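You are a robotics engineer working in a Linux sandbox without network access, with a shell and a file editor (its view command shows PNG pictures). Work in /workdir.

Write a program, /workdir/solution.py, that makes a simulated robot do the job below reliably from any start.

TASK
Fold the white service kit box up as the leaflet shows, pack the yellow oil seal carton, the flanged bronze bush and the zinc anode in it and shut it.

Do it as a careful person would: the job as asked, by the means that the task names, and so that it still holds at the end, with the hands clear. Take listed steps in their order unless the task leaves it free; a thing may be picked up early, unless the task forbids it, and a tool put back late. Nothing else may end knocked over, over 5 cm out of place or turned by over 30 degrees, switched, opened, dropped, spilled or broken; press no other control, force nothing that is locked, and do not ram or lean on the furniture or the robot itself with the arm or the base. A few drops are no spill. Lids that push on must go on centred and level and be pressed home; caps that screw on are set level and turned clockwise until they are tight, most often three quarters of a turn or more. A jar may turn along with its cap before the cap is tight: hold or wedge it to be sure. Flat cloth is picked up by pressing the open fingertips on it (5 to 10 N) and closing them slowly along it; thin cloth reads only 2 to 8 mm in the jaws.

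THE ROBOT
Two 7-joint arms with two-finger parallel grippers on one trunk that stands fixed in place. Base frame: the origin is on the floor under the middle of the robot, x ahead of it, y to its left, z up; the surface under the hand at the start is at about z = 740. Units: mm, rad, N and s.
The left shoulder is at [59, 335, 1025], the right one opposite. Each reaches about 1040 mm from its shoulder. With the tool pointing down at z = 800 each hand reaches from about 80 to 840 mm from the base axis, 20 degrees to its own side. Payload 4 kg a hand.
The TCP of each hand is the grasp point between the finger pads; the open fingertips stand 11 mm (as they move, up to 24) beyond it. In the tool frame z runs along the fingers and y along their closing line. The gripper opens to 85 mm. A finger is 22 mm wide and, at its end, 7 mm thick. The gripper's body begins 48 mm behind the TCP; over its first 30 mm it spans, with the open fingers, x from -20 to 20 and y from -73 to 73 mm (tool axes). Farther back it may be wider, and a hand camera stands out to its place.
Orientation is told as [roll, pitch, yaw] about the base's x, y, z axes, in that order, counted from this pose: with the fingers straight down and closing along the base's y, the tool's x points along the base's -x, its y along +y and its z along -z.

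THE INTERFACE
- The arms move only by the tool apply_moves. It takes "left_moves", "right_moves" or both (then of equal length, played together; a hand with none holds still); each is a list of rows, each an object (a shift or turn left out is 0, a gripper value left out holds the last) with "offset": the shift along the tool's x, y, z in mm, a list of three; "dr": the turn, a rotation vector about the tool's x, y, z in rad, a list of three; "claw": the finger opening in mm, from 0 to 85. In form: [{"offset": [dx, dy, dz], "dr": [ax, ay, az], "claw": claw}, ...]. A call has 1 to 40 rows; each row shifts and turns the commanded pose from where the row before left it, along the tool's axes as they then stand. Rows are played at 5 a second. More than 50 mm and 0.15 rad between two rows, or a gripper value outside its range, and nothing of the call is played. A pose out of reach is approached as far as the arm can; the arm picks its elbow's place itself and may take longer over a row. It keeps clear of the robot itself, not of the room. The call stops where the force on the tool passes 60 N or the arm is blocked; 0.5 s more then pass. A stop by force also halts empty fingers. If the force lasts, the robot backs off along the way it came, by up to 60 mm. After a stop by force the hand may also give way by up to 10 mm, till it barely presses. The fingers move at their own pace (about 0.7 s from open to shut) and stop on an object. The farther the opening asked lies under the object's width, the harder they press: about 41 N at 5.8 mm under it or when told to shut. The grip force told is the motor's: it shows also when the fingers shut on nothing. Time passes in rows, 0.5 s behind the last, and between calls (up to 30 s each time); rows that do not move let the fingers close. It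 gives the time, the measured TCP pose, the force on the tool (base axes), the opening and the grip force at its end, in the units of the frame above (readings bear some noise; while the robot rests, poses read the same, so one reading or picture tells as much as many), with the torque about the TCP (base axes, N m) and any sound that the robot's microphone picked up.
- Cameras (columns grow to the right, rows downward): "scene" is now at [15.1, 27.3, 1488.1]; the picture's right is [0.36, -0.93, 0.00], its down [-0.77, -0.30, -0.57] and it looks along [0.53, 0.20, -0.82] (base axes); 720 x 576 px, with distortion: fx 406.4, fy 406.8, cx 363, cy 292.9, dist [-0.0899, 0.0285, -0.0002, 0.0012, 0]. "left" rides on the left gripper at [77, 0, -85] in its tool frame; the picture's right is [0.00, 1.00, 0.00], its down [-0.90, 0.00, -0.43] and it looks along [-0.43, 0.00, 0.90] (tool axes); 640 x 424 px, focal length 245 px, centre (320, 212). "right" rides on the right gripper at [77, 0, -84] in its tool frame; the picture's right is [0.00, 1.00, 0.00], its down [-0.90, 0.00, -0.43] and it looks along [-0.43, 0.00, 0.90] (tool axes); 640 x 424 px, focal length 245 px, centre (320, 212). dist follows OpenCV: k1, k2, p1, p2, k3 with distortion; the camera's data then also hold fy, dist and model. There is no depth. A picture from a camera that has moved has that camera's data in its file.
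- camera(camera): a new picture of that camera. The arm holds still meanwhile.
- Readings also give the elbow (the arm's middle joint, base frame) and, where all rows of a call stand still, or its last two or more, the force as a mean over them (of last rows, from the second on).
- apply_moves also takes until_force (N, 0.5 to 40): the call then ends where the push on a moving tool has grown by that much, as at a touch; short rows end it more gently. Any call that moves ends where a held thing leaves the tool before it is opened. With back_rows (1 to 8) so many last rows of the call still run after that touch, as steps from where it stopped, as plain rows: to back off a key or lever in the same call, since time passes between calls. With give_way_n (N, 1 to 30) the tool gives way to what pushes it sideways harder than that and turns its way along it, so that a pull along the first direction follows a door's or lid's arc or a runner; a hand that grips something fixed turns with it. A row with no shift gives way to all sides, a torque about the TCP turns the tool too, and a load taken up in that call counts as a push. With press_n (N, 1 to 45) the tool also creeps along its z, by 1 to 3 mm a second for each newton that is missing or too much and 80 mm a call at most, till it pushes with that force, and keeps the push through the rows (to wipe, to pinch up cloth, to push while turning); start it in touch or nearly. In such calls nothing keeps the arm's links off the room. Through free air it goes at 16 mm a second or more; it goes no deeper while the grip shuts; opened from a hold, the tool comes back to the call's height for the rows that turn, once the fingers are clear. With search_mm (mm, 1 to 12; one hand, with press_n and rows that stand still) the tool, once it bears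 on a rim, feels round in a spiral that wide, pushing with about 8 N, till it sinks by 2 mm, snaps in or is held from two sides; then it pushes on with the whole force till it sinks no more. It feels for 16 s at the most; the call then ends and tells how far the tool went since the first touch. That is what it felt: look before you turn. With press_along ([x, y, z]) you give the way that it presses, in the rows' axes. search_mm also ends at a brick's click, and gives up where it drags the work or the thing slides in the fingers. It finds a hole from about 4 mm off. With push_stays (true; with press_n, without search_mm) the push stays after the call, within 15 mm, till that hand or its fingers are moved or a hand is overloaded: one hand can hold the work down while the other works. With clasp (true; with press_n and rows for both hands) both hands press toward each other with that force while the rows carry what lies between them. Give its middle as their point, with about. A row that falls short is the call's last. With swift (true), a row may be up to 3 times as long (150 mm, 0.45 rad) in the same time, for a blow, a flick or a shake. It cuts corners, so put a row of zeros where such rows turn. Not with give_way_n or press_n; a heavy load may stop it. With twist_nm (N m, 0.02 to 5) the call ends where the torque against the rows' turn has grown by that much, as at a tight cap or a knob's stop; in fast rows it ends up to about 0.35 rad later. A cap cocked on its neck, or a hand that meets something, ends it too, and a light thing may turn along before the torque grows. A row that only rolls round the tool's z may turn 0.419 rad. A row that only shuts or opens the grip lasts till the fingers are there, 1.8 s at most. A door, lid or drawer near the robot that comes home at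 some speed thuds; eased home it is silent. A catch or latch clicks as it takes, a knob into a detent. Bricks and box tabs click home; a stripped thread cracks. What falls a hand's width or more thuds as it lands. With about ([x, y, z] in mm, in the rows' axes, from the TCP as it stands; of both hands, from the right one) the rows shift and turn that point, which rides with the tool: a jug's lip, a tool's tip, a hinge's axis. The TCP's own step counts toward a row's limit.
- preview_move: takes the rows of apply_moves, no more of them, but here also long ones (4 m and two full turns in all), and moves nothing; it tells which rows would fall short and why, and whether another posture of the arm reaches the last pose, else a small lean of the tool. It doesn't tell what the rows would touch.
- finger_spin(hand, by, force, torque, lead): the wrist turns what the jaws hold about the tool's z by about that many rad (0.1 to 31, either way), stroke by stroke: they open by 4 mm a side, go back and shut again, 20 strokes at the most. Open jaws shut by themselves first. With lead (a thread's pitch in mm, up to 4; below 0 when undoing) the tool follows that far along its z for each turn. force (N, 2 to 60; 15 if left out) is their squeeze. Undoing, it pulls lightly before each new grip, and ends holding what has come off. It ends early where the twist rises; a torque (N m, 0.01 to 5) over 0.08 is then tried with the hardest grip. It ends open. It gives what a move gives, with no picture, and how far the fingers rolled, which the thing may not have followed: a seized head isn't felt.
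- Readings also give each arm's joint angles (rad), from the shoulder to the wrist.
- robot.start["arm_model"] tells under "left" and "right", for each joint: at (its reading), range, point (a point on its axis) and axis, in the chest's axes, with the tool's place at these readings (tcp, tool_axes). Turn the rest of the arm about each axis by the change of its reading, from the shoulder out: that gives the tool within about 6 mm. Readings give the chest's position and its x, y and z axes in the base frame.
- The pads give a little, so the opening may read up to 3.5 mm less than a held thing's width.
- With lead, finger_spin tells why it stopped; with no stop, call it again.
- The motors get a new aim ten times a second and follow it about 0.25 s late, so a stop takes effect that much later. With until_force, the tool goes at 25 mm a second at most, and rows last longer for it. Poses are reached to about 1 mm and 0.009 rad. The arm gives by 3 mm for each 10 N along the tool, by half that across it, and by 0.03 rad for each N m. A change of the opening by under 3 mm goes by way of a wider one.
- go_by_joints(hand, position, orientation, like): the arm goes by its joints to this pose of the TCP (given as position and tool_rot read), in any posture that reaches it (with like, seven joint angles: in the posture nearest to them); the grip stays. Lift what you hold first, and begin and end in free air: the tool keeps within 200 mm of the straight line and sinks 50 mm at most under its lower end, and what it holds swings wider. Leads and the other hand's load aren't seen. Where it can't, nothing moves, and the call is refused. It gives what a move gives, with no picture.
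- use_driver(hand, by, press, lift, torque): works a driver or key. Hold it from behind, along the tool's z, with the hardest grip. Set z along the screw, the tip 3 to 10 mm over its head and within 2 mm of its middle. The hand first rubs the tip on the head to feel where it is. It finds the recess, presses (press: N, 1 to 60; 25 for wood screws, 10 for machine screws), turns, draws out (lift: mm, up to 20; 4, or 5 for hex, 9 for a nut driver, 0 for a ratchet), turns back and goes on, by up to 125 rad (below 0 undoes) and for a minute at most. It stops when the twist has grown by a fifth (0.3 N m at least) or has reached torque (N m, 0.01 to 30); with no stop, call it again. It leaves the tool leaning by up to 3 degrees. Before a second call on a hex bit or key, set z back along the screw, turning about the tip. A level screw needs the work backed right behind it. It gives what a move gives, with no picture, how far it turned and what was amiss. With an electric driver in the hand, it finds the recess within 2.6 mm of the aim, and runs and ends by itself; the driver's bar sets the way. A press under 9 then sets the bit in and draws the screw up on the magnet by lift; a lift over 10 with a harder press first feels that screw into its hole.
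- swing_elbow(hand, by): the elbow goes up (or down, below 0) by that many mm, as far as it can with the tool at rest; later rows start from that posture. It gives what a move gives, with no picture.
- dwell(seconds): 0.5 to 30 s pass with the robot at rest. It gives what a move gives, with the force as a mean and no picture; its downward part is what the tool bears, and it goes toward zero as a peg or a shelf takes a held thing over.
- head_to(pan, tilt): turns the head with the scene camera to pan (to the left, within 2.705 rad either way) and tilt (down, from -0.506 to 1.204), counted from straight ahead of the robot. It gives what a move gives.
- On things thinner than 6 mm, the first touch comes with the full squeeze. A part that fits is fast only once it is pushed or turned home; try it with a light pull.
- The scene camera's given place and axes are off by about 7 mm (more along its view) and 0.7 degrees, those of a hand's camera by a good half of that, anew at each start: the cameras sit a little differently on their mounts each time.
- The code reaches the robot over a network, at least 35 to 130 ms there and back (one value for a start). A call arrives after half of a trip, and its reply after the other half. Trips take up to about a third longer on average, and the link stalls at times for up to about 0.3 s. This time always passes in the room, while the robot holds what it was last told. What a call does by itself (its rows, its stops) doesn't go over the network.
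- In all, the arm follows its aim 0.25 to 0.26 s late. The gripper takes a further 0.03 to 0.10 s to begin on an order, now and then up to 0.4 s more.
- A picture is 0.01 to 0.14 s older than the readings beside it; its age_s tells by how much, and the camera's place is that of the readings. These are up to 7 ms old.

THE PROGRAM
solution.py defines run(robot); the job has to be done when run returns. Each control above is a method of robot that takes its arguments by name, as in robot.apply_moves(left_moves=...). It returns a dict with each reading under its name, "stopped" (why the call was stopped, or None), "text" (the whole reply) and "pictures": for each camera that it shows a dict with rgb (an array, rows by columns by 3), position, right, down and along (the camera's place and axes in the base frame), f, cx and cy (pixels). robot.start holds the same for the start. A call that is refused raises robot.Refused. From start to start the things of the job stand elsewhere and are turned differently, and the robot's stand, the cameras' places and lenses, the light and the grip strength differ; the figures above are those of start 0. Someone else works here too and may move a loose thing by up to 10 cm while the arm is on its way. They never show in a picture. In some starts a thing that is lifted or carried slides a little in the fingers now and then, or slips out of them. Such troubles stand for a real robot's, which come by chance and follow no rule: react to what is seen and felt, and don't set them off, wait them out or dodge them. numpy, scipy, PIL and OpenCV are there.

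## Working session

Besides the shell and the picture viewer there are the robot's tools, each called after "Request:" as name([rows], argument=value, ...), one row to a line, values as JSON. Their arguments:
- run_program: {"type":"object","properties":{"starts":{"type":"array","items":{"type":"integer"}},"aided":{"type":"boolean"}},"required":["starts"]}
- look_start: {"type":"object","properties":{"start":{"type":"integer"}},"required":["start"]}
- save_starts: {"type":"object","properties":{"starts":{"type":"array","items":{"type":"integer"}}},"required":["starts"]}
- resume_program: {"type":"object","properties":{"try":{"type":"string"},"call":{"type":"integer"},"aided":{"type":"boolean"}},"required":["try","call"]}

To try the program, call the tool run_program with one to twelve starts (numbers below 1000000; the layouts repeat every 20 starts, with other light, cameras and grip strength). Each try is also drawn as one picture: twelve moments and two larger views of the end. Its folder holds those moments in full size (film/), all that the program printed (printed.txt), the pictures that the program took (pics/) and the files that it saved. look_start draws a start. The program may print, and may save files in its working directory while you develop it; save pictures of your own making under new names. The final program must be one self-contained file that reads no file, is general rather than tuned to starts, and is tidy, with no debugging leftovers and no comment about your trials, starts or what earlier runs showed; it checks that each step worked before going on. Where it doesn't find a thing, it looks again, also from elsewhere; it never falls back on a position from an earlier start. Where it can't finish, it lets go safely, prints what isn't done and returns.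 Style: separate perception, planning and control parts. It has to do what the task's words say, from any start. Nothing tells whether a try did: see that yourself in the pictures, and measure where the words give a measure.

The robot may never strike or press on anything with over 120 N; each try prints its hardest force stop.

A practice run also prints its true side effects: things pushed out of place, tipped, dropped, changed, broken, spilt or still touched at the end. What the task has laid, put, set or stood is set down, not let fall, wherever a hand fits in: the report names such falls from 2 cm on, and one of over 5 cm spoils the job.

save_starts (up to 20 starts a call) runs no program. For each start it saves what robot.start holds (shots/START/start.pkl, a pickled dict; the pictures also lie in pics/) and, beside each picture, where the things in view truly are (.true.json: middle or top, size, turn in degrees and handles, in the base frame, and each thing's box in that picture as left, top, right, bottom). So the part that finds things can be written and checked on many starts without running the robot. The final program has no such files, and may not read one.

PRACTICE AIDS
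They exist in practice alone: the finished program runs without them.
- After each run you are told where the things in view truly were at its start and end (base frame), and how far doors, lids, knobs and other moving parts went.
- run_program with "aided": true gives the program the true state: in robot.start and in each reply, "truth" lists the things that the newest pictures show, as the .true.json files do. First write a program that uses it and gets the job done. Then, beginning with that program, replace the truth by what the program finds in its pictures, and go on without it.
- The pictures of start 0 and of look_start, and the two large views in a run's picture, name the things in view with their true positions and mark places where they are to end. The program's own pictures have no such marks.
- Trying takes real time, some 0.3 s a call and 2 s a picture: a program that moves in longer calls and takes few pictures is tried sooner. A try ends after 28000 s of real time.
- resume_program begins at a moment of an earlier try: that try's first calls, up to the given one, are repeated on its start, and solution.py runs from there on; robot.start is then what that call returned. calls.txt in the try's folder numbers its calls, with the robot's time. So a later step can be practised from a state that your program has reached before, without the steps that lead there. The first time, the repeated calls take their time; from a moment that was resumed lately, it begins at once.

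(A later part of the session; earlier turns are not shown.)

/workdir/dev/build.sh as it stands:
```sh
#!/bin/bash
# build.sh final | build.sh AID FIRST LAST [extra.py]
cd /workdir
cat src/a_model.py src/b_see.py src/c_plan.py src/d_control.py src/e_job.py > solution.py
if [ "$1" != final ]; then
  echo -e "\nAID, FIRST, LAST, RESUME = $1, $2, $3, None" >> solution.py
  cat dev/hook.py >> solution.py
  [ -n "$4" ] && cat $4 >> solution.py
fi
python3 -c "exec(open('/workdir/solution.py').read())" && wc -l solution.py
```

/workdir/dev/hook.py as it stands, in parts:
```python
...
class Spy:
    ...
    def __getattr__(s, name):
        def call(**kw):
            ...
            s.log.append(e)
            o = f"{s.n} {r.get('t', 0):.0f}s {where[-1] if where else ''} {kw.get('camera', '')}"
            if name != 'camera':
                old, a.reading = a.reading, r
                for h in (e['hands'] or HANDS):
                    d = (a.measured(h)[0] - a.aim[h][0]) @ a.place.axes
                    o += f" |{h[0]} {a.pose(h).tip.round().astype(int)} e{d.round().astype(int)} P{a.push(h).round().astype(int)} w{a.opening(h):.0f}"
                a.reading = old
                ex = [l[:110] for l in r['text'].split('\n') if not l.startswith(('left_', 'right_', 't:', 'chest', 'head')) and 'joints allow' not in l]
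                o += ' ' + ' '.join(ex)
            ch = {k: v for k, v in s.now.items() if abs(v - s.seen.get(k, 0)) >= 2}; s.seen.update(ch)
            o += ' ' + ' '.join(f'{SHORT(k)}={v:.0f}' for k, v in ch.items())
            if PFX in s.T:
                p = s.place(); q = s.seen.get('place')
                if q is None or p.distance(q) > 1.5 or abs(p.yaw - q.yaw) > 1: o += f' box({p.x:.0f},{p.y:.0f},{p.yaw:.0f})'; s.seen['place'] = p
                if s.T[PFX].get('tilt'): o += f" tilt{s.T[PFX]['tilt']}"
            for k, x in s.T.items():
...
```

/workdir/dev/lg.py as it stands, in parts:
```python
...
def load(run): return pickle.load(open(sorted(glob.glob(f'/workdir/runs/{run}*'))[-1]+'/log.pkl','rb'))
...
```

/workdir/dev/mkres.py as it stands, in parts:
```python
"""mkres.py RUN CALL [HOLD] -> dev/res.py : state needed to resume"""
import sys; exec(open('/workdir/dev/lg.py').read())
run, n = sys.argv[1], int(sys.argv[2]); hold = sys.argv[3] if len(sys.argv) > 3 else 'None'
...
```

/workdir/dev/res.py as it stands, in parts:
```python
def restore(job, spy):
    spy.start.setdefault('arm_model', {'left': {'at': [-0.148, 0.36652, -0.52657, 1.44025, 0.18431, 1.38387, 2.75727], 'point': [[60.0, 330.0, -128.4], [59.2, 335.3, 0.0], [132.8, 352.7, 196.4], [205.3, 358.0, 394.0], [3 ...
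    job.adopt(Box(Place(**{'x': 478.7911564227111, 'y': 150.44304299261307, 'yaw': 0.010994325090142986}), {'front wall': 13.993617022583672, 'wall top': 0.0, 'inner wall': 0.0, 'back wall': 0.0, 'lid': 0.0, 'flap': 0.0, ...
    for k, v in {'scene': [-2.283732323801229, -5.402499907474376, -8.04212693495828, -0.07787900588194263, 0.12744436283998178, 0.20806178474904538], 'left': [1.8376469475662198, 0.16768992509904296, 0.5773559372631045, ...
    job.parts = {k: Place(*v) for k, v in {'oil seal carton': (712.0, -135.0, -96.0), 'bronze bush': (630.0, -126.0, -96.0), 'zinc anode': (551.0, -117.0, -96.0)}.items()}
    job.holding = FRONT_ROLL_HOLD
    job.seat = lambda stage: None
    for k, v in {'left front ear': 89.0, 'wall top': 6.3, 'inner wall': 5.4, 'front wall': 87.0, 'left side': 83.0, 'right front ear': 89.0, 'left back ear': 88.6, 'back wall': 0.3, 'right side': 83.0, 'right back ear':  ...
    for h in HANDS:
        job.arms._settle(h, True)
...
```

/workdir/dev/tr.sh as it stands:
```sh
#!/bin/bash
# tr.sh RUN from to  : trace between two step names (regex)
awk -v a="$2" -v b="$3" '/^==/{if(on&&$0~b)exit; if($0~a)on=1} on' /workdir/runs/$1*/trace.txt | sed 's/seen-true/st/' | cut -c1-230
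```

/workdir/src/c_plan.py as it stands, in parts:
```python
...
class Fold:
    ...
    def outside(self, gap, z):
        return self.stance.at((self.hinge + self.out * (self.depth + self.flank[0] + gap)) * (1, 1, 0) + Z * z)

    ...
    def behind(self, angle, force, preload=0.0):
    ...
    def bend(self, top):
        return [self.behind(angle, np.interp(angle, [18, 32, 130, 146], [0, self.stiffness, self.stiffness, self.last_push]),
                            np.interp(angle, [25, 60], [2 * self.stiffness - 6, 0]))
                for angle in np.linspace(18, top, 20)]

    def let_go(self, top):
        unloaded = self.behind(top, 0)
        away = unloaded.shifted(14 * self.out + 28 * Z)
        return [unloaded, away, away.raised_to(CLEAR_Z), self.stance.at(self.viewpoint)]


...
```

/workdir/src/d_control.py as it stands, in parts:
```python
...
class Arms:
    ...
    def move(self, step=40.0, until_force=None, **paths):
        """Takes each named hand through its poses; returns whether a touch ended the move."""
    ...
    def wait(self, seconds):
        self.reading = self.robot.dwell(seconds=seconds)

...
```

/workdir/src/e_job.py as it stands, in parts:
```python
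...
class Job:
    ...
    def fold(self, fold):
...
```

Request:
resume_program(try="042_start4", call=138, aided=true)

```text
start 4: the program ran to its end; ended at 411 s after 101 calls; force stops 1, the hardest at 67 N; side effects: none; picture: runs/045_start4/film.png
truly, at the start (base frame, mm): white service kit box middle [551.0, 108.0, 741.0], turned -86.0 degrees; yellow oil seal carton middle [712.0, -135.0, 753.0], turned -96.0 degrees; white service kit box inside top [552.0, 108.0, 743.0], turned -86.0 degrees; flanged bronze bush middle [630.0, -126.0, 755.0], turned -96.0 degrees; zinc anode middle [551.0, -117.0, 753.0], turned -96.0 degrees; white service kit box left front ear middle [455.0, 225.0, 741.0], turned to -0.0 degrees (shut 90.0, open 0.0); white service kit box wall top middle [440.0, 101.0, 741.0], turned to -0.0 degrees (shut 90.0, open 0.0); white service kit box inner wall middle [416.0, 99.0, 741.0], turned to 0.0 degrees (shut 90.0, open 0.0); white service kit box front wall middle [465.0, 102.0, 741.0], turned to -0.0 degrees (shut 90.0, open 0.0); white service kit box left side middle [542.0, 231.0, 741.0], turned to 0.0 degrees (shut 90.0, open 0.0); blue picking tray middle [630.0, -126.0, 745.0], turned -96.0 degrees; white service kit box right front ear middle [472.0, -21.0, 741.0], turned to -0.0 degrees (shut 90.0, open 0.0); white service kit box left back ear middle [627.0, 237.0, 741.0], turned to 0.0 degrees (shut 90.0, open 0.0); white service kit box back wall middle [636.0, 114.0, 741.0], turned to -0.0 degrees (shut 90.0, open 0.0); white service kit box right side middle [559.0, -15.0, 741.0], turned to 0.0 degrees (shut 90.0, open 0.0); white service kit box right back ear middle [644.0, -8.0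, 741.0], turned to 0.0 degrees (shut 90.0, open 0.0)
truly, at the end (base frame, mm): white service kit box middle [617.0, 163.0, 742.0], turned -81.0 degrees; white service kit box inside top [619.0, 164.0, 743.0], turned -81.0 degrees; flanged bronze bush middle [630.0, -126.0, 755.0], turned -96.0 degrees; zinc anode middle [551.0, -117.0, 753.0], turned -96.0 degrees; white service kit box inner wall middle [523.0, 149.0, 787.0], turned to 1.5 degrees (shut 90.0, open 0.0); white service kit box wall top middle [516.0, 148.0, 763.0], turned to 79.7 degrees (shut 90.0, open 0.0); white service kit box right front ear middle [567.0, 78.0, 766.0], turned to 86.2 degrees (shut 90.0, open 0.0); white service kit box front wall middle [535.0, 151.0, 751.0], turned to 25.3 degrees (shut 90.0, open 0.0); white service kit box left front ear middle [545.0, 231.0, 766.0], turned to 87.4 degrees (shut 90.0, open 0.0); white service kit box right side middle [633.0, 60.0, 763.0], turned to 82.7 degrees (shut 90.0, open 0.0); white service kit box left side middle [602.0, 266.0, 763.0], turned to 82.9 degrees (shut 90.0, open 0.0); white service kit box right back ear middle [690.0, 93.0, 766.0], turned to 87.7 degrees (shut 90.0, open 0.0); white service kit box left back ear middle [666.0, 252.0, 766.0], turned to 88.1 degrees (shut 90.0, open 0.0); white service kit box back wall middle [702.0, 176.0, 742.0], turned to -0.1 degrees (shut 90.0, open 0.0); white service kit box lid middle [782.0, 188.0, 742.0], turned to 0.1 degrees (shut 90.0, open 0.0); blue picking tray middle [630.0, -126.0, 745.0], turned -96.0 degrees
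truly, parts that move: white service kit box left front ear turns from 90 (shut) to 0 (open) degrees: -0 at the start, -0 to 112.5 on the way, 87.4 at the end; white service kit box wall top turns from 90 (shut) to 0 (open) degrees: -0 at the start, -0 to 137.9 on the way, 79.7 at the end; white service kit box inner wall turns from 90 (shut) to 0 (open) degrees: 0 at the start, -2 to 11.1 on the way, 1.5 at the end; white service kit box front wall turns from 90 (shut) to 0 (open) degrees: -0 at the start, -0 to 91.5 on the way, 25.3 at the end; white service kit box left side turns from 90 (shut) to 0 (open) degrees: 0 at the start, 0 to 91.8 on the way, 82.9 at the end; white service kit box right front ear turns from 90 (shut) to 0 (open) degrees: -0 at the start, -0 to 112.4 on the way, 86.2 at the end; white service kit box left back ear turns from 90 (shut) to 0 (open) degrees: 0 at the start, 0 to 88.5 on the way, 88.1 at the end; white service kit box back wall turns from 90 (shut) to 0 (open) degrees: -0 at the start, -1 to 0.2 on the way, -0.1 at the end
Try 1 to roll the front wall over and lock it: an arm was stopped: stopped in row 2 (right hand): the force on the tool passed its limit at 67 N (the readings are from after the stop); the commanded pose is now the measured one.
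Try 2 to roll the front wall over and lock it: the box is no longer where it was.
Try 3 to roll the front wall over and lock it: the box is no longer where it was.
Try 4 to roll the front wall over and lock it: the box is no longer where it was.
Not done: roll the front wall over and lock it.
101 calls BW=-0 lid=0 flap=-0
```

```bash
cd /workdir; cat runs/045_start4/trace.txt | cut -c1-200
```

```text
== roll the front wall over and lock it
1 224s |l [28 36 4] e[7 -2 17] P[-3 0 -30] w0 |r [-75 -19 70] e[0 0 0] P[2 -1 0] w0 IW=6 LBE=88 WT=7 LS=83 FW=86 RFE=89 LFE=89 RBE=88 RS=83 box(480,150,0)
2 226s |r [-149 -20 79] e[1 0 -1] P[0 0 0] w0 IW=1 WT=1 FW=44 RFE=86
3 227s |r [-110 -20 99] e[2 0 -1] P[1 0 0] w59 
   st 196 [-0.9  0.4  0.5]  FW=45/44 
7 231s |r [-109 -21 35] e[0 -1 1] P[0 0 -1] w59 
8 233s |r [-86 -21 38] e[4 -1 2] P[-4 -1 0] w4 IW=10 WT=20 FW=59
9 234s |r [-95 -20 32] e[2 1 5] P[-1 0 -6] w4 WT=44 FW=44
10 235s |r [-101 -20 24] e[2 1 6] P[-1 -1 -8] w4 IW=7 WT=66 FW=31
11 236s |r [-105 -21 16] e[1 1 6] P[0 -1 -9] w3 WT=87 FW=17
12 237s |r [-106 -20 9] e[1 1 6] P[0 -1 -10] w4 IW=11 WT=102 FW=6
13 242s |l [27 35 4] e[7 -2 17] P[-1 1 -31] w0 |r [-106 -20 9] e[1 1 6] P[1 0 -9] w4 
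14 244s |r [-94 -20 33] e[0 0 0] P[2 4 0] w3 IW=2 WT=68 FW=43
15 246s |r [-68 -26 93] e[1 1 0] P[0 0 0] w40 WT=59 FW=29
   st 160 [-0.9  0.1  0.6]  FW=30/29 WT=32/59 IW=32/2 BADANGLE
19 254s |r [-142 -21 54] e[-1 -1 0] P[-1 -1 0] w40 
20 255s |r [-122 -20 60] e[0 0 1] P[1 0 0] w46 WT=67 FW=39
21 257s |r [-92 -21 65] e[0 -1 1] P[2 0 0] w53 WT=76 FW=58
22 259s |r [-74 -20 57] e[-1 1 0] P[1 1 -2] w43 WT=88 FW=64
23 260s |r [-62 -20 51] e[1 1 3] P[0 0 -5] w40 IW=6 WT=91 FW=67 RFE=93 LFE=93
24 262s |r [-54 -21 43] e[1 0 6] P[3 2 -10] w47 WT=95 LS=87 FW=72 RFE=99 LFE=99 RS=87
25 263s |r [-53 -20 43] e[-2 1 14] P[7 6 -25] w44 FW=75 RFE=101 LFE=102
26 264s |r [-48 -20 42] e[0 1 21] P[8 7 -33] w40 WT=88 LS=90 FW=92 RFE=112 LFE=112 RS=90
27 265s |r [-48 -20 42] e[1 1 26] P[9 12 -44] w37 
28 267s |r [-49 -20 42] e[3 1 31] P[10 15 -49] w33 IW=8
29 268s |r [-51 -20 43] e[4 0 34] P[8 13 -52] w27 IW=6 WT=90
30 270s |r [-57 -19 44] e[3 1 34] P[10 13 -55] w6 IW=-2 WT=95
31 271s |r [-56 -19 47] e[8 5 55] P[2 1 -6] w0 stops so far: 1, the hardest at 67 N stopped in row 2 (right hand): the force on the tool passed its limit at 67 N (the readings are from after the IW=1 
!! Try 1 to roll the front wall over and lock it: an arm was stopped: stopped in row 2 (right hand): the force on the tool passed its limit at 67 N (the readings are from after the stop); the commande
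32 274s withdraw:1404 |l [30 36 136] e[2 0 1] P[0 1 0] w0 |r [-56 -19 177] e[0 1 1] P[0 0 1] w0 stops so far: 1, the hardest at 67 N WT=59 LS=83 FW=52 RFE=86 LFE=88 RS=83 box(495,152,1)
33 277s withdraw:1405 |l [-57 230 199] e[0 0 -1] P[0 0 -1] w85 |r [-61 -249 201] e[1 0 1] P[-1 1 0] w85 stops so far: 1, the hardest at 67 N 
   st 867 [-0.8 -0.2 -0. ]  FW=50/52 WT=55/59 IW=9/1 
== roll the front wall over and lock it
37 284s |l [-69 229 200] e[1 0 0] P[0 -1 0] w85 |r [-78 -250 201] e[0 0 0] P[0 0 0] w85 stops so far: 1, the hardest at 67 N 
38 288s |r [-150 -18 81] e[0 1 1] P[-1 0 0] w0 stops so far: 1, the hardest at 67 N 
39 289s |r [-112 -19 98] e[0 1 -2] P[0 -1 1] w61 stops so far: 1, the hardest at 67 N 
   st 588 [-1.5 -0.2  0.2]  FW=52/52 
43 293s |r [-99 -20 46] e[2 0 4] P[-1 1 -6] w61 stops so far: 1, the hardest at 67 N IW=6 WT=102 FW=46
44 295s |r [-86 -20 41] e[0 0 1] P[1 1 -4] w6 stops so far: 1, the hardest at 67 N WT=98 FW=38 box(498,151,1)
45 297s |r [-97 -22 28] e[0 0 1] P[0 -1 -2] w6 stops so far: 1, the hardest at 67 N IW=3 WT=81 FW=30 box(516,153,2)
46 298s |r [-104 -21 21] e[-1 0 3] P[0 1 -3] w6 stops so far: 1, the hardest at 67 N IW=5 WT=96 FW=25 tilt10
47 298s |r [-106 -20 14] e[-1 2 4] P[0 2 -6] w6 stops so far: 1, the hardest at 67 N IW=8 WT=113 RFE=88 box(510,154,2) tilt25
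48 300s |r [-106 -19 10] e[1 2 7] P[-1 2 -9] w6 stops so far: 1, the hardest at 67 N WT=135 FW=14 RFE=96 LFE=96 box(503,156,3) tilt14
49 305s |l [-68 229 200] e[1 0 0] P[0 0 0] w85 |r [-106 -19 9] e[1 2 7] P[-1 1 -9] w6 stops so far: 1, the hardest at 67 N tilt14
50 307s |r [-94 -20 34] e[0 0 1] P[0 -1 -2] w6 stops so far: 1, the hardest at 67 N IW=2 WT=94 FW=33 RFE=86 LFE=88 box(509,155,3)
51 309s |r [-70 -29 93] e[-1 -2 0] P[0 0 1] w40 stops so far: 1, the hardest at 67 N WT=79 box(531,155,3)
   st 587 [-1.7  0.6  0.1]  FW=31/32 WT=77/79 IW=5/2 
!! Try 2 to roll the front wall over and lock it: the box is no longer where it was.
55 317s withdraw:1404 |l [-97 230 220] e[-1 0 0] P[1 0 0] w85 |r [-104 -28 224] e[2 1 1] P[0 0 0] w56 stops so far: 1, the hardest at 67 N 
56 318s withdraw:1405 |l [-96 230 199] e[1 0 -1] P[0 0 0] w85 |r [-122 -251 201] e[1 -2 1] P[0 1 0] w85 stops so far: 1, the hardest at 67 N 
   st 889 [-0.8  0.2  0.1]  FW=30/32 WT=64/79 IW=22/2 BADANGLE
== roll the front wall over and lock it
60 326s |l [-97 231 200] e[1 0 0] P[1 0 -1] w85 |r [-123 -250 201] e[1 0 1] P[0 0 0] w85 stops so far: 1, the hardest at 67 N 
61 330s |r [-153 -18 78] e[-3 2 -2] P[0 0 0] w0 stops so far: 1, the hardest at 67 N 
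62 332s |r [-115 -18 101] e[-3 2 1] P[0 0 0] w60 stops so far: 1, the hardest at 67 N 
   st 593 [-1.1  0.1  0.2]  FW=31/32 
66 336s |r [-122 -20 18] e[1 0 1] P[1 -1 -3] w60 stops so far: 1, the hardest at 67 N IW=6 WT=138 FW=8 RFE=91 LFE=91 box(529,155,3) tilt8
67 339s |r [-97 -21 28] e[1 -1 -1] P[-1 0 1] w4 stops so far: 1, the hardest at 67 N IW=1 WT=80 FW=28 RFE=86 LFE=87 box(558,156,4)
68 340s |r [-96 -22 26] e[1 -1 -1] P[1 0 0] w4 stops so far: 1, the hardest at 67 N 
69 341s |r [-103 -22 18] e[0 -1 0] P[0 -1 -1] w4 stops so far: 1, the hardest at 67 N WT=92
70 342s |r [-106 -21 10] e[0 1 0] P[0 0 -1] w4 stops so far: 1, the hardest at 67 N WT=109
71 343s |r [-105 -19 11] e[2 2 9] P[4 2 -14] w4 stops so far: 1, the hardest at 67 N IW=4 WT=117 LS=87 FW=33 RFE=105 LFE=105 RS=87
72 348s |l [-97 231 200] e[0 0 0] P[0 0 1] w85 |r [-104 -19 11] e[2 2 9] P[2 1 -14] w4 stops so far: 1, the hardest at 67 N RFE=109 LFE=109
73 351s |r [-94 -20 33] e[1 0 -1] P[1 -1 -1] w4 stops so far: 1, the hardest at 67 N IW=2 WT=85 LS=83 FW=35 RFE=86 LFE=88 RS=83 box(569,157,5)
74 353s |r [-69 -26 92] e[-1 0 -1] P[0 0 1] w40 stops so far: 1, the hardest at 67 N WT=80 box(577,157,6)
   st 544 [-1.1 -0.1 -0.1]  FW=34/36 WT=63/80 IW=23/2 BADANGLE
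!! Try 3 to roll the front wall over and lock it: the box is no longer where it was.
78 361s withdraw:1404 |l [-132 239 221] e[0 1 1] P[0 -1 1] w85 |r [-112 -21 223] e[3 0 0] P[-1 -1 -1] w56 stops so far: 1, the hardest at 67 N 
79 364s withdraw:1405 |l [-132 239 200] e[0 1 0] P[0 0 0] w85 |r [-184 -243 201] e[-2 -4 1] P[0 0 0] w85 stops so far: 1, the hardest at 67 N 
   st 646 [-1.4  0.2 -0.3]  FW=34/36 WT=82/80 IW=4/2 
== roll the front wall over and lock it
83 371s |l [-133 238 200] e[0 0 0] P[0 0 -1] w85 |r [-183 -244 201] e[0 0 0] P[0 1 0] w85 stops so far: 1, the hardest at 67 N 
84 376s |r [-150 -17 79] e[0 3 -1] P[0 0 0] w0 stops so far: 1, the hardest at 67 N 
85 378s |r [-111 -18 99] e[1 2 -1] P[0 1 1] w60 stops so far: 1, the hardest at 67 N 
   st 525 [-1.4  0.2 -0.1]  FW=35/36 
89 382s |r [-119 -21 22] e[0 -1 0] P[1 -1 -3] w60 stops so far: 1, the hardest at 67 N IW=6 WT=135 FW=9 RFE=90 LFE=90 tilt5
90 384s |r [-94 -19 31] e[2 1 -1] P[1 0 0] w4 stops so far: 1, the hardest at 67 N IW=1 WT=82 FW=26 RFE=86 LFE=88 box(593,161,8)
91 385s |r [-97 -20 27] e[1 2 1] P[1 0 -2] w4 stops so far: 1, the hardest at 67 N box(595,161,8)
92 386s |r [-103 -19 18] e[0 2 0] P[2 0 -3] w4 stops so far: 1, the hardest at 67 N WT=102 FW=10 tilt3
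93 387s |r [-103 -20 15] e[3 1 6] P[-2 -1 -8] w4 stops so far: 1, the hardest at 67 N IW=4 WT=113 tilt9
94 388s |r [-104 -19 9] e[3 2 8] P[-3 0 -10] w4 stops so far: 1, the hardest at 67 N IW=6 WT=135 FW=8 RFE=89 box(587,161,8) tilt8
95 394s |l [-132 239 200] e[0 0 0] P[1 -1 0] w85 |r [-104 -19 10] e[3 2 8] P[-3 -1 -10] w4 stops so far: 1, the hardest at 67 N tilt7
96 396s |r [-94 -20 34] e[0 0 1] P[0 0 0] w4 stops so far: 1, the hardest at 67 N IW=2 WT=94 FW=26 RFE=86 box(594,162,8)
97 398s |r [-69 -27 92] e[0 0 -1] P[0 0 -1] w40 stops so far: 1, the hardest at 67 N WT=80 box(617,163,9)
   st 531 [-0.7 -0.  -0.6]  FW=23/25 WT=77/80 IW=8/2 
!! Try 4 to roll the front wall over and lock it: the box is no longer where it was.
101 411s withdraw:1404 |l [-162 244 212] e[0 0 -8] P[0 0 0] w85 |r [-110 -22 146] e[-1 2 -76] P[0 0 0] w56 right hand out of reach, approached as far as the arm can: row 7 (row 7: joint 3, 4, 6 at its
!! Not done: roll the front wall over and lock it.
```

```bash
cd /workdir; sed -i "s/'t:', 'chest', 'head'))/'t:', 'chest', 'head', 'stops so far'))/" dev/hook.py; dev/tr.sh 042_start4 "right side" "left side" | cut -c1-170; grep -n "!!" -B12 runs/042_start2/trace.txt | head -50 | cut -c1-190
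```

```text
== fold up the right side
24 44s travel:1362 |l [2 42 70] e[2 -3 -2] P[1 0 0] w0 |r [-1 -163 69] e[-1 0 -3] P[1 1 1] w0 
   st 218 [ 0.2 -0.1 -0.6]   
28 46s bear_down:1374 |l [-2 44 9] e[-2 -2 -2] P[0 0 1] w0 
29 47s bear_down:1376 |l [-2 45 2] e[4 -1 15] P[0 1 -28] w0 
30 48s bear_down:1376 |l [-2 45 2] e[6 1 19] P[-1 -2 -36] w0 
   st 181 [ 0.3 -0.1 -0.7]   
34 50s lift_edge:1459 |r [-2 -163 11] e[-2 -3 -1] P[0 0 -1] w0 
35 52s lift_edge:1460 |r [0 -149 0] e[1 -10 -2] P[2 12 -5] w0 
36 56s lift_edge:1463 |r [0 -133 32] e[3 -10 3] P[1 18 -13] w0 RS=49
37 57s lift_edge:1465 |r [0 -161 41] e[0 1 -2] P[0 0 0] w0 RS=20
38 58s fold:1477 |r [-2 -162 2] e[-1 1 -2] P[0 0 0] w0 
39 63s fold:1478 |r [-1 -83 21] e[1 -2 5] P[3 5 -10] w0 RFE=-8 RS=139 RBE=-8
40 69s fold:1479 |l [-2 45 2] e[6 2 19] P[-1 -1 -36] w0 |r [-1 -82 21] e[1 -2 4] P[1 5 -7] w0 RFE=-15 RS=142 RBE=-15
41 72s fold:1480 |r [1 -163 74] e[1 -1 2] P[0 0 0] w0 RFE=-1 RS=83 RBE=-1
   st 142 [-0.2  0.2 -0.6]  RS=82/83 
36-45 82s let_go:1384 |l [-1 47 17] e[-1 0 0] P[-1 1 0] w0 
37-46 83s let_go:1384 |l [0 47 72] e[0 1 0] P[-1 0 1] w0 
38-47 85s travel:1362 |l [0 162 72] e[0 -1 0] P[1 0 0] w0 |r [3 -45 72] e[3 0 0] P[0 -1 1] w0 
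39-   st 371 [1.5 0.  0.5]   
40-51 88s bear_down:1374 |r [0 -45 10] e[0 0 -1] P[0 0 0] w0 
41-52 89s bear_down:1376 |r [-1 -45 2] e[5 6 24] P[-1 1 -32] w0 
42-53 90s bear_down:1376 |r [-1 -45 2] e[6 5 26] P[0 2 -34] w0 
43-   st 301 [ 0.7 -1.2  0.7]   
44-57 92s lift_edge:1459 |l [0 159 11] e[0 -1 -1] P[0 -1 0] w0 
45-58 94s lift_edge:1460 |l [0 150 0] e[-1 8 1] P[1 -14 -3] w0 
46-59 97s lift_edge:1463 |l [-1 124 31] e[0 0 0] P[0 0 0] w0 
47-60 98s lift_edge:1465 |l [0 163 43] e[0 1 -1] P[0 -1 0] w0 
48:!! Try 1 to fold up the left side: the left side slipped off the fingers.
--
67-   st 237 [ 1.  -3.   1.5]  LS=79/83 
68-87 144s let_go:1384 |r [-1 -43 19] e[0 -1 2] P[0 0 0] w0 
69-88 144s let_go:1384 |r [-2 -43 73] e[-2 -1 1] P[-1 0 0] w0 
70-89 147s slide:1432 |l [177 147 71] e[0 1 -1] P[0 0 1] w0 |r [178 -145 72] e[1 1 0] P[0 0 0] w0 
71-   st 454 [ 1.4 -3.9  1.1] BADPLACE  
72-93 149s slide:1434 |l [175 147 12] e[-2 0 1] P[-1 -1 0] w0 |r [178 -146 11] e[0 0 0] P[0 1 0] w0 
73-94 150s slide:1435 |l [178 146 0] e[1 1 1] P[-1 -1 -3] w0 |r [177 -144 0] e[0 1 1] P[0 0 -1] w0 
74-95 152s slide:1436 |l [178 133 0] e[1 1 1] P[1 -3 0] w0 |r [176 -132 2] e[0 0 2] P[0 1 -3] w0 box(427,217,6)
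75-96 154s slide:1437 |l [210 77 0] e[0 -1 1] P[3 -2 -5] w0 |r [135 -177 3] e[0 -1 2] P[1 1 -5] w0 box(428,205,-7)
76-97 155s slide:1438 |l [213 87 0] e[0 -1 1] P[0 1 -2] w0 |r [134 -183 2] e[0 3 3] P[-2 -3 -7] w0 box(428,201,-8)
77-98 156s slide:1439 |l [213 87 69] e[1 -1 -3] P[0 0 1] w0 |r [133 -187 71] e[-1 -1 -1] P[0 0 0] w0 
78-   st 431 [ 0.8 -1.3  0.3]   
79:!! Try 1 to fold in the left ears: the box is no longer where it was.
--
155-196 325s roll_front:1539 |r [-60 -20 13] e[1 0 3] P[-2 0 -1] w38 FW=82 LFE=94 IW=7 RFE=96
156-197 326s roll_front:1541 |r [-60 -20 52] e[0 0 -21] P[0 0 -5] w31 stopped in row 2 (right hand): the held thing left the tool; the commanded pose is now the measured one LS=84 FW=47 LFE=
157-198 329s roll_front:1541 |l [27 36 4] e[7 0 16] P[-2 0 -31] w0 |r [-62 -19 74] e[-1 1 2] P[3 -1 -3] w6 FW=62 WT=58 IW=1
158-199 331s roll_front:1542 |r [-71 -20 27] e[-7 6 3] P[8 -8 -4] w7 FW=2 WT=138 IW=4
159-200 332s roll_front:1542 |r [-64 -20 15] e[9 7 10] P[-9 -10 -8] w4 FW=-0 LFE=98 WT=157 IW=6 RFE=97
160-201 333s roll_front:1542 |r [-68 -25 5] e[1 4 14] P[2 1 -20] w0 LFE=110 WT=155 IW=25 RFE=110
161-202 334s roll_front:1542 |r [-68 -25 5] e[3 8 23] P[1 0 -32] w0 
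162-203 335s roll_front:1543 |r [-66 -25 16] e[3 -1 -4] P[1 1 -3] w0 stopped in row 3 (right hand): the held thing left the tool; the commanded pose is now the measured one LS=79 FW=13 LFE=1
163-204 336s roll_front:1543 |l [27 36 6] e[7 0 17] P[1 -2 -3] w0 |r [-68 -25 19] e[0 0 -1] P[1 0 -3] w0 stopped in row 2 (right hand): the held thing left the tool; the commanded pose is no
164-205 337s roll_front:1543 |l [27 36 4] e[7 0 16] P[-1 -2 -35] w0 |r [-69 -25 22] e[-1 0 2] P[0 1 -1] w0 LFE=107 WT=141 RFE=106
165-206 339s roll_front:1543 |r [-61 -129 73] e[-1 0 1] P[0 -1 0] w0 FW=22 LFE=88 WT=86 IW=10 RFE=89
166-   st 272 [ 1.3 -1.5  0.6]  FW=16/22 WT=66/86 IW=34/10 BADANGLE
167:!! Try 1 to roll the front wall over and lock it: the front wall stands at only 22 degrees.
--
181-228 384s roll_front:1530 |r [-52 -22 11] e[2 -1 2] P[-1 1 -4] w24 FW=6 LFE=102 WT=147 IW=16 RFE=102
182-229 385s roll_front:1531 |r [-57 -21 12] e[4 -1 3] P[-4 0 -4] w0 FW=1 LFE=97 RFE=97
183-230 387s roll_front:1536 |r [-55 -22 2] e[8 4 11] P[-8 -5 -12] w0 LFE=109 WT=155 IW=21 RFE=109
184-231 390s roll_front:1539 |r [-58 -22 12] e[3 -2 2] P[-2 2 -3] w32 LFE=93 WT=141 IW=16 RFE=93
185-232 392s roll_front:1541 |r [-59 -21 73] e[1 -1 1] P[0 -1 0] w0 FW=15 LFE=88 WT=89 IW=10 RFE=89
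186-233 394s roll_front:1542 |r [-63 -24 24] e[0 2 -1] P[0 0 0] w0 
187-234 396s roll_front:1542 |r [-66 -31 4] e[0 3 3] P[0 -4 -2] w0 FW=1 WT=103
188-235 397s roll_front:1542 |r [-65 -31 2] e[6 8 21] P[-4 -4 -27] w0 WT=106
```

```bash
cd /workdir; python3 dev/mkres.py 042_start4 40 'side_fold("right").hold'; cat > dev/x3.py <<'EOF'

TRIES = 1
def exp(self, fold):
    arms, hand = self.arms, "right"
    arms.wait(8)
    arms.move(20, right=fold.let_go(144)[:2]); arms.wait(2)
    arms.move(20, right=[fold.outside(12, fold.depth + 10), fold.outside(5, 20)])
    arms.move(10, right=fold.bend(144)[8:])
    arms.wait(28)
    arms.move(20, right=fold.let_go(144)[:2]); arms.wait(2)
    arms.move(20, right=[fold.outside(12, fold.depth + 10), fold.outside(5, 20)])
    arms.move(10, right=fold.bend(144)[8:])
    for top, f in ((148, 12), (153, 14), (158, 16), (164, 20)):
        arms.move(5, right=[fold.behind(top, f)] * 4)
    arms.wait(5)
    arms.move(20, right=fold.let_go(158)[:2]); arms.wait(2); arms.wait(20)
Job.fold = exp
EOF
cat dev/res.py dev/x3.py > /tmp/x.py; dev/build.sh True 1 2 /tmp/x.py
```

```text
40 dwell ['fold:1479']
1848 solution.py
```

Request:
resume_program(try="042_start4", call=40, aided=true)

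```text
start 4: the program ran to its end; ended at 160 s after 18 calls; force stops 0; side effects: kit box is still touched; picture: runs/046_start4/film.png
truly, at the start (base frame, mm): white service kit box middle [551.0, 108.0, 741.0], turned -86.0 degrees; yellow oil seal carton middle [712.0, -135.0, 753.0], turned -96.0 degrees; white service kit box inside top [552.0, 108.0, 743.0], turned -86.0 degrees; flanged bronze bush middle [630.0, -126.0, 755.0], turned -96.0 degrees; zinc anode middle [551.0, -117.0, 753.0], turned -96.0 degrees; white service kit box left front ear middle [455.0, 225.0, 741.0], turned to -0.0 degrees (shut 90.0, open 0.0); white service kit box wall top middle [440.0, 101.0, 741.0], turned to -0.0 degrees (shut 90.0, open 0.0); white service kit box inner wall middle [416.0, 99.0, 741.0], turned to 0.0 degrees (shut 90.0, open 0.0); white service kit box front wall middle [465.0, 102.0, 741.0], turned to -0.0 degrees (shut 90.0, open 0.0); white service kit box left side middle [542.0, 231.0, 741.0], turned to 0.0 degrees (shut 90.0, open 0.0); blue picking tray middle [630.0, -126.0, 745.0], turned -96.0 degrees; white service kit box right front ear middle [472.0, -21.0, 741.0], turned to -0.0 degrees (shut 90.0, open 0.0); white service kit box left back ear middle [627.0, 237.0, 741.0], turned to 0.0 degrees (shut 90.0, open 0.0); white service kit box back wall middle [636.0, 114.0, 741.0], turned to -0.0 degrees (shut 90.0, open 0.0); white service kit box right side middle [559.0, -15.0, 741.0], turned to 0.0 degrees (shut 90.0, open 0.0); white service kit box right back ear middle [644.0, -8.0, 741.0], turned to 0.0 degrees (shut 90.0, open 0.0)
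truly, at the end (base frame, mm): white service kit box middle [482.0, 150.0, 741.0], turned -89.0 degrees; yellow oil seal carton middle [712.0, -135.0, 753.0], turned -96.0 degrees; white service kit box inside top [483.0, 150.0, 743.0], turned -89.0 degrees; flanged bronze bush middle [630.0, -126.0, 755.0], turned -96.0 degrees; zinc anode middle [551.0, -117.0, 753.0], turned -96.0 degrees; white service kit box right side middle [483.0, 51.0, 763.0], turned to 95.3 degrees (shut 90.0, open 0.0); white service kit box left side middle [480.0, 274.0, 742.0], turned to 0.2 degrees (shut 90.0, open 0.0); white service kit box right back ear middle [562.0, 36.0, 764.0], turned to -43.0 degrees (shut 90.0, open 0.0); white service kit box right front ear middle [403.0, 31.0, 765.0], turned to -43.0 degrees (shut 90.0, open 0.0); white service kit box front wall middle [396.0, 149.0, 742.0], turned to 0.1 degrees (shut 90.0, open 0.0); white service kit box back wall middle [567.0, 152.0, 741.0], turned to 0.1 degrees (shut 90.0, open 0.0); white service kit box left front ear middle [392.0, 272.0, 742.0], turned to 0.1 degrees (shut 90.0, open 0.0); white service kit box left back ear middle [565.0, 275.0, 742.0], turned to 0.2 degrees (shut 90.0, open 0.0); white service kit box wall top middle [371.0, 149.0, 742.0], turned to -0.0 degrees (shut 90.0, open 0.0); white service kit box inner wall middle [347.0, 148.0, 742.0], turned to -0.0 degrees (shut 90.0, open 0.0); white service kit box lid middle [648.0, 153.0, 742.0], turned to -0.1 degrees (shut 90.0, open 0.0)
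truly, parts that move: white service kit box left front ear turns from 90 (shut) to 0 (open) degrees: -0 at the start, -0 to 0.1 on the way, 0.1 at the end; white service kit box wall top turns from 90 (shut) to 0 (open) degrees: -0 at the start, -0 to -0 on the way, -0 at the end; white service kit box inner wall turns from 90 (shut) to 0 (open) degrees: 0 at the start, 0 to 0 on the way, -0 at the end; white service kit box front wall turns from 90 (shut) to 0 (open) degrees: -0 at the start, -0 to 0.1 on the way, 0.1 at the end; white service kit box left side turns from 90 (shut) to 0 (open) degrees: 0 at the start, 0 to 0.2 on the way, 0.2 at the end; white service kit box right front ear turns from 90 (shut) to 0 (open) degrees: -0 at the start, -77.3 to 0.1 on the way, -43 at the end; white service kit box left back ear turns from 90 (shut) to 0 (open) degrees: 0 at the start, 0 to 0.2 on the way, 0.2 at the end; white service kit box back wall turns from 90 (shut) to 0 (open) degrees: -0 at the start, -0 to 0.1 on the way, 0.1 at the end
The box is folded, packed and shut.
18 calls BW=0 lid=-0
```

```bash
cd /workdir; cat runs/046_start4/trace.txt | cut -c1-200 | sed 's/|l [^|]*|/|/'
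```

```text
== fold up the right side
1 76s |r [0 -82 21] e[1 -1 5] P[1 4 -8] w0 RS=141 RFE=-14 RBE=-14 box(482,151,1)
2 78s |r [2 -97 49] e[2 1 1] P[0 0 1] w0 RS=84 RFE=-0 RBE=-0
3 80s |r [2 -97 49] e[1 0 0] P[0 0 0] w0 
4 82s |r [1 -158 22] e[0 -2 2] P[-1 0 -1] w0 
5 86s |r [-3 -82 21] e[-1 -2 5] P[1 7 -9] w0 RS=141 RFE=-11 RBE=-11
6 114s |r [-3 -81 19] e[-1 -1 3] P[0 5 -8] w0 RS=144 RFE=-22 RBE=-22
7 116s |r [-2 -97 47] e[-2 1 -1] P[0 0 0] w0 RS=86 RFE=-9 RBE=-9
8 119s |r [-2 -96 48] e[-1 1 0] P[0 0 0] w0 
9 120s |r [-1 -155 18] e[-1 0 -2] P[0 0 0] w0 
10 124s |r [-1 -80 22] e[1 0 6] P[-2 3 -7] w0 RS=142 RFE=-16 RBE=-16
11 126s |r [0 -79 20] e[2 0 7] P[0 4 -10] w0 RS=145 RFE=-24 RBE=-24
12 127s |r [0 -78 18] e[3 1 10] P[0 4 -14] w0 RS=148 RFE=-32 RBE=-32
13 128s |r [0 -76 14] e[3 3 10] P[0 1 -12] w0 RS=157 RFE=-63 RBE=-63
14 130s |r [0 -75 12] e[4 4 14] P[-1 3 -17] w0 RS=160 RFE=-76 RBE=-76
15 135s |r [0 -75 12] e[4 3 14] P[-1 2 -17] w0 
16 136s |r [1 -94 44] e[1 0 2] P[0 -1 0] w0 RS=97 RFE=-43 RBE=-43
17 139s |r [2 -94 44] e[1 0 1] P[-1 0 1] w0 
18 160s |r [2 -94 44] e[1 0 1] P[0 -1 0] w0 
!! The box is folded, packed and shut.
```

```bash
cd /workdir; cat > /tmp/q.py <<'EOF'
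exec(open('/workdir/dev/lg.py').read())
seen=set()
for r in ('042_start16','042_start15','042_start2','045_start4'):
    for e in load(r):
        for l in e['text'].split('\n'):
            if not l.startswith(('left_','right_','t:','chest','head','stops so')):
                k=re.sub(r'[\d.]+','#',l)[:90]
                if k not in seen: seen.add(k); print(r,e['n'],l[:420])
am=pickle.load(open('/workdir/shots/0/start.pkl','rb'))['arm_model']; print(am['left']['range'])
EOF
python3 /tmp/q.py
```

```text
042_start16 1 left hand out of reach, approached as far as the arm can: row 10 (row 10: joint 6, 7 at its end (1 is at the shoulder); short by 4.0 mm and 0.087 rad)
042_start16 1 left joints allow a turn about the tool's z of: [6.283, 0.0]
042_start16 1 right joints allow a turn about the tool's z of: [4.712, -1.571]
042_start16 3 taken
042_start15 1 left joints allow a turn about the tool's z of: [2.618, -3.491]
042_start2 197 stopped in row 2 (right hand): the held thing left the tool; the commanded pose is now the measured one
045_start4 31 stopped in row 2 (right hand): the force on the tool passed its limit at 67 N (the readings are from after the stop); the commanded pose is now the measured one
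045_start4 101 right hand out of reach, approached as far as the arm can: row 7 (row 7: joint 3, 4, 6 at its end (1 is at the shoulder); short by 20.0 mm and 0.035 rad)
[[-3.05433, 3.05433], [-2.19911, 2.19911], [-3.05433, 3.05433], [0.03491, 2.53073], [-3.05433, 3.05433], [-2.04204, 2.04204], [-3.05433, 3.05433]]
```

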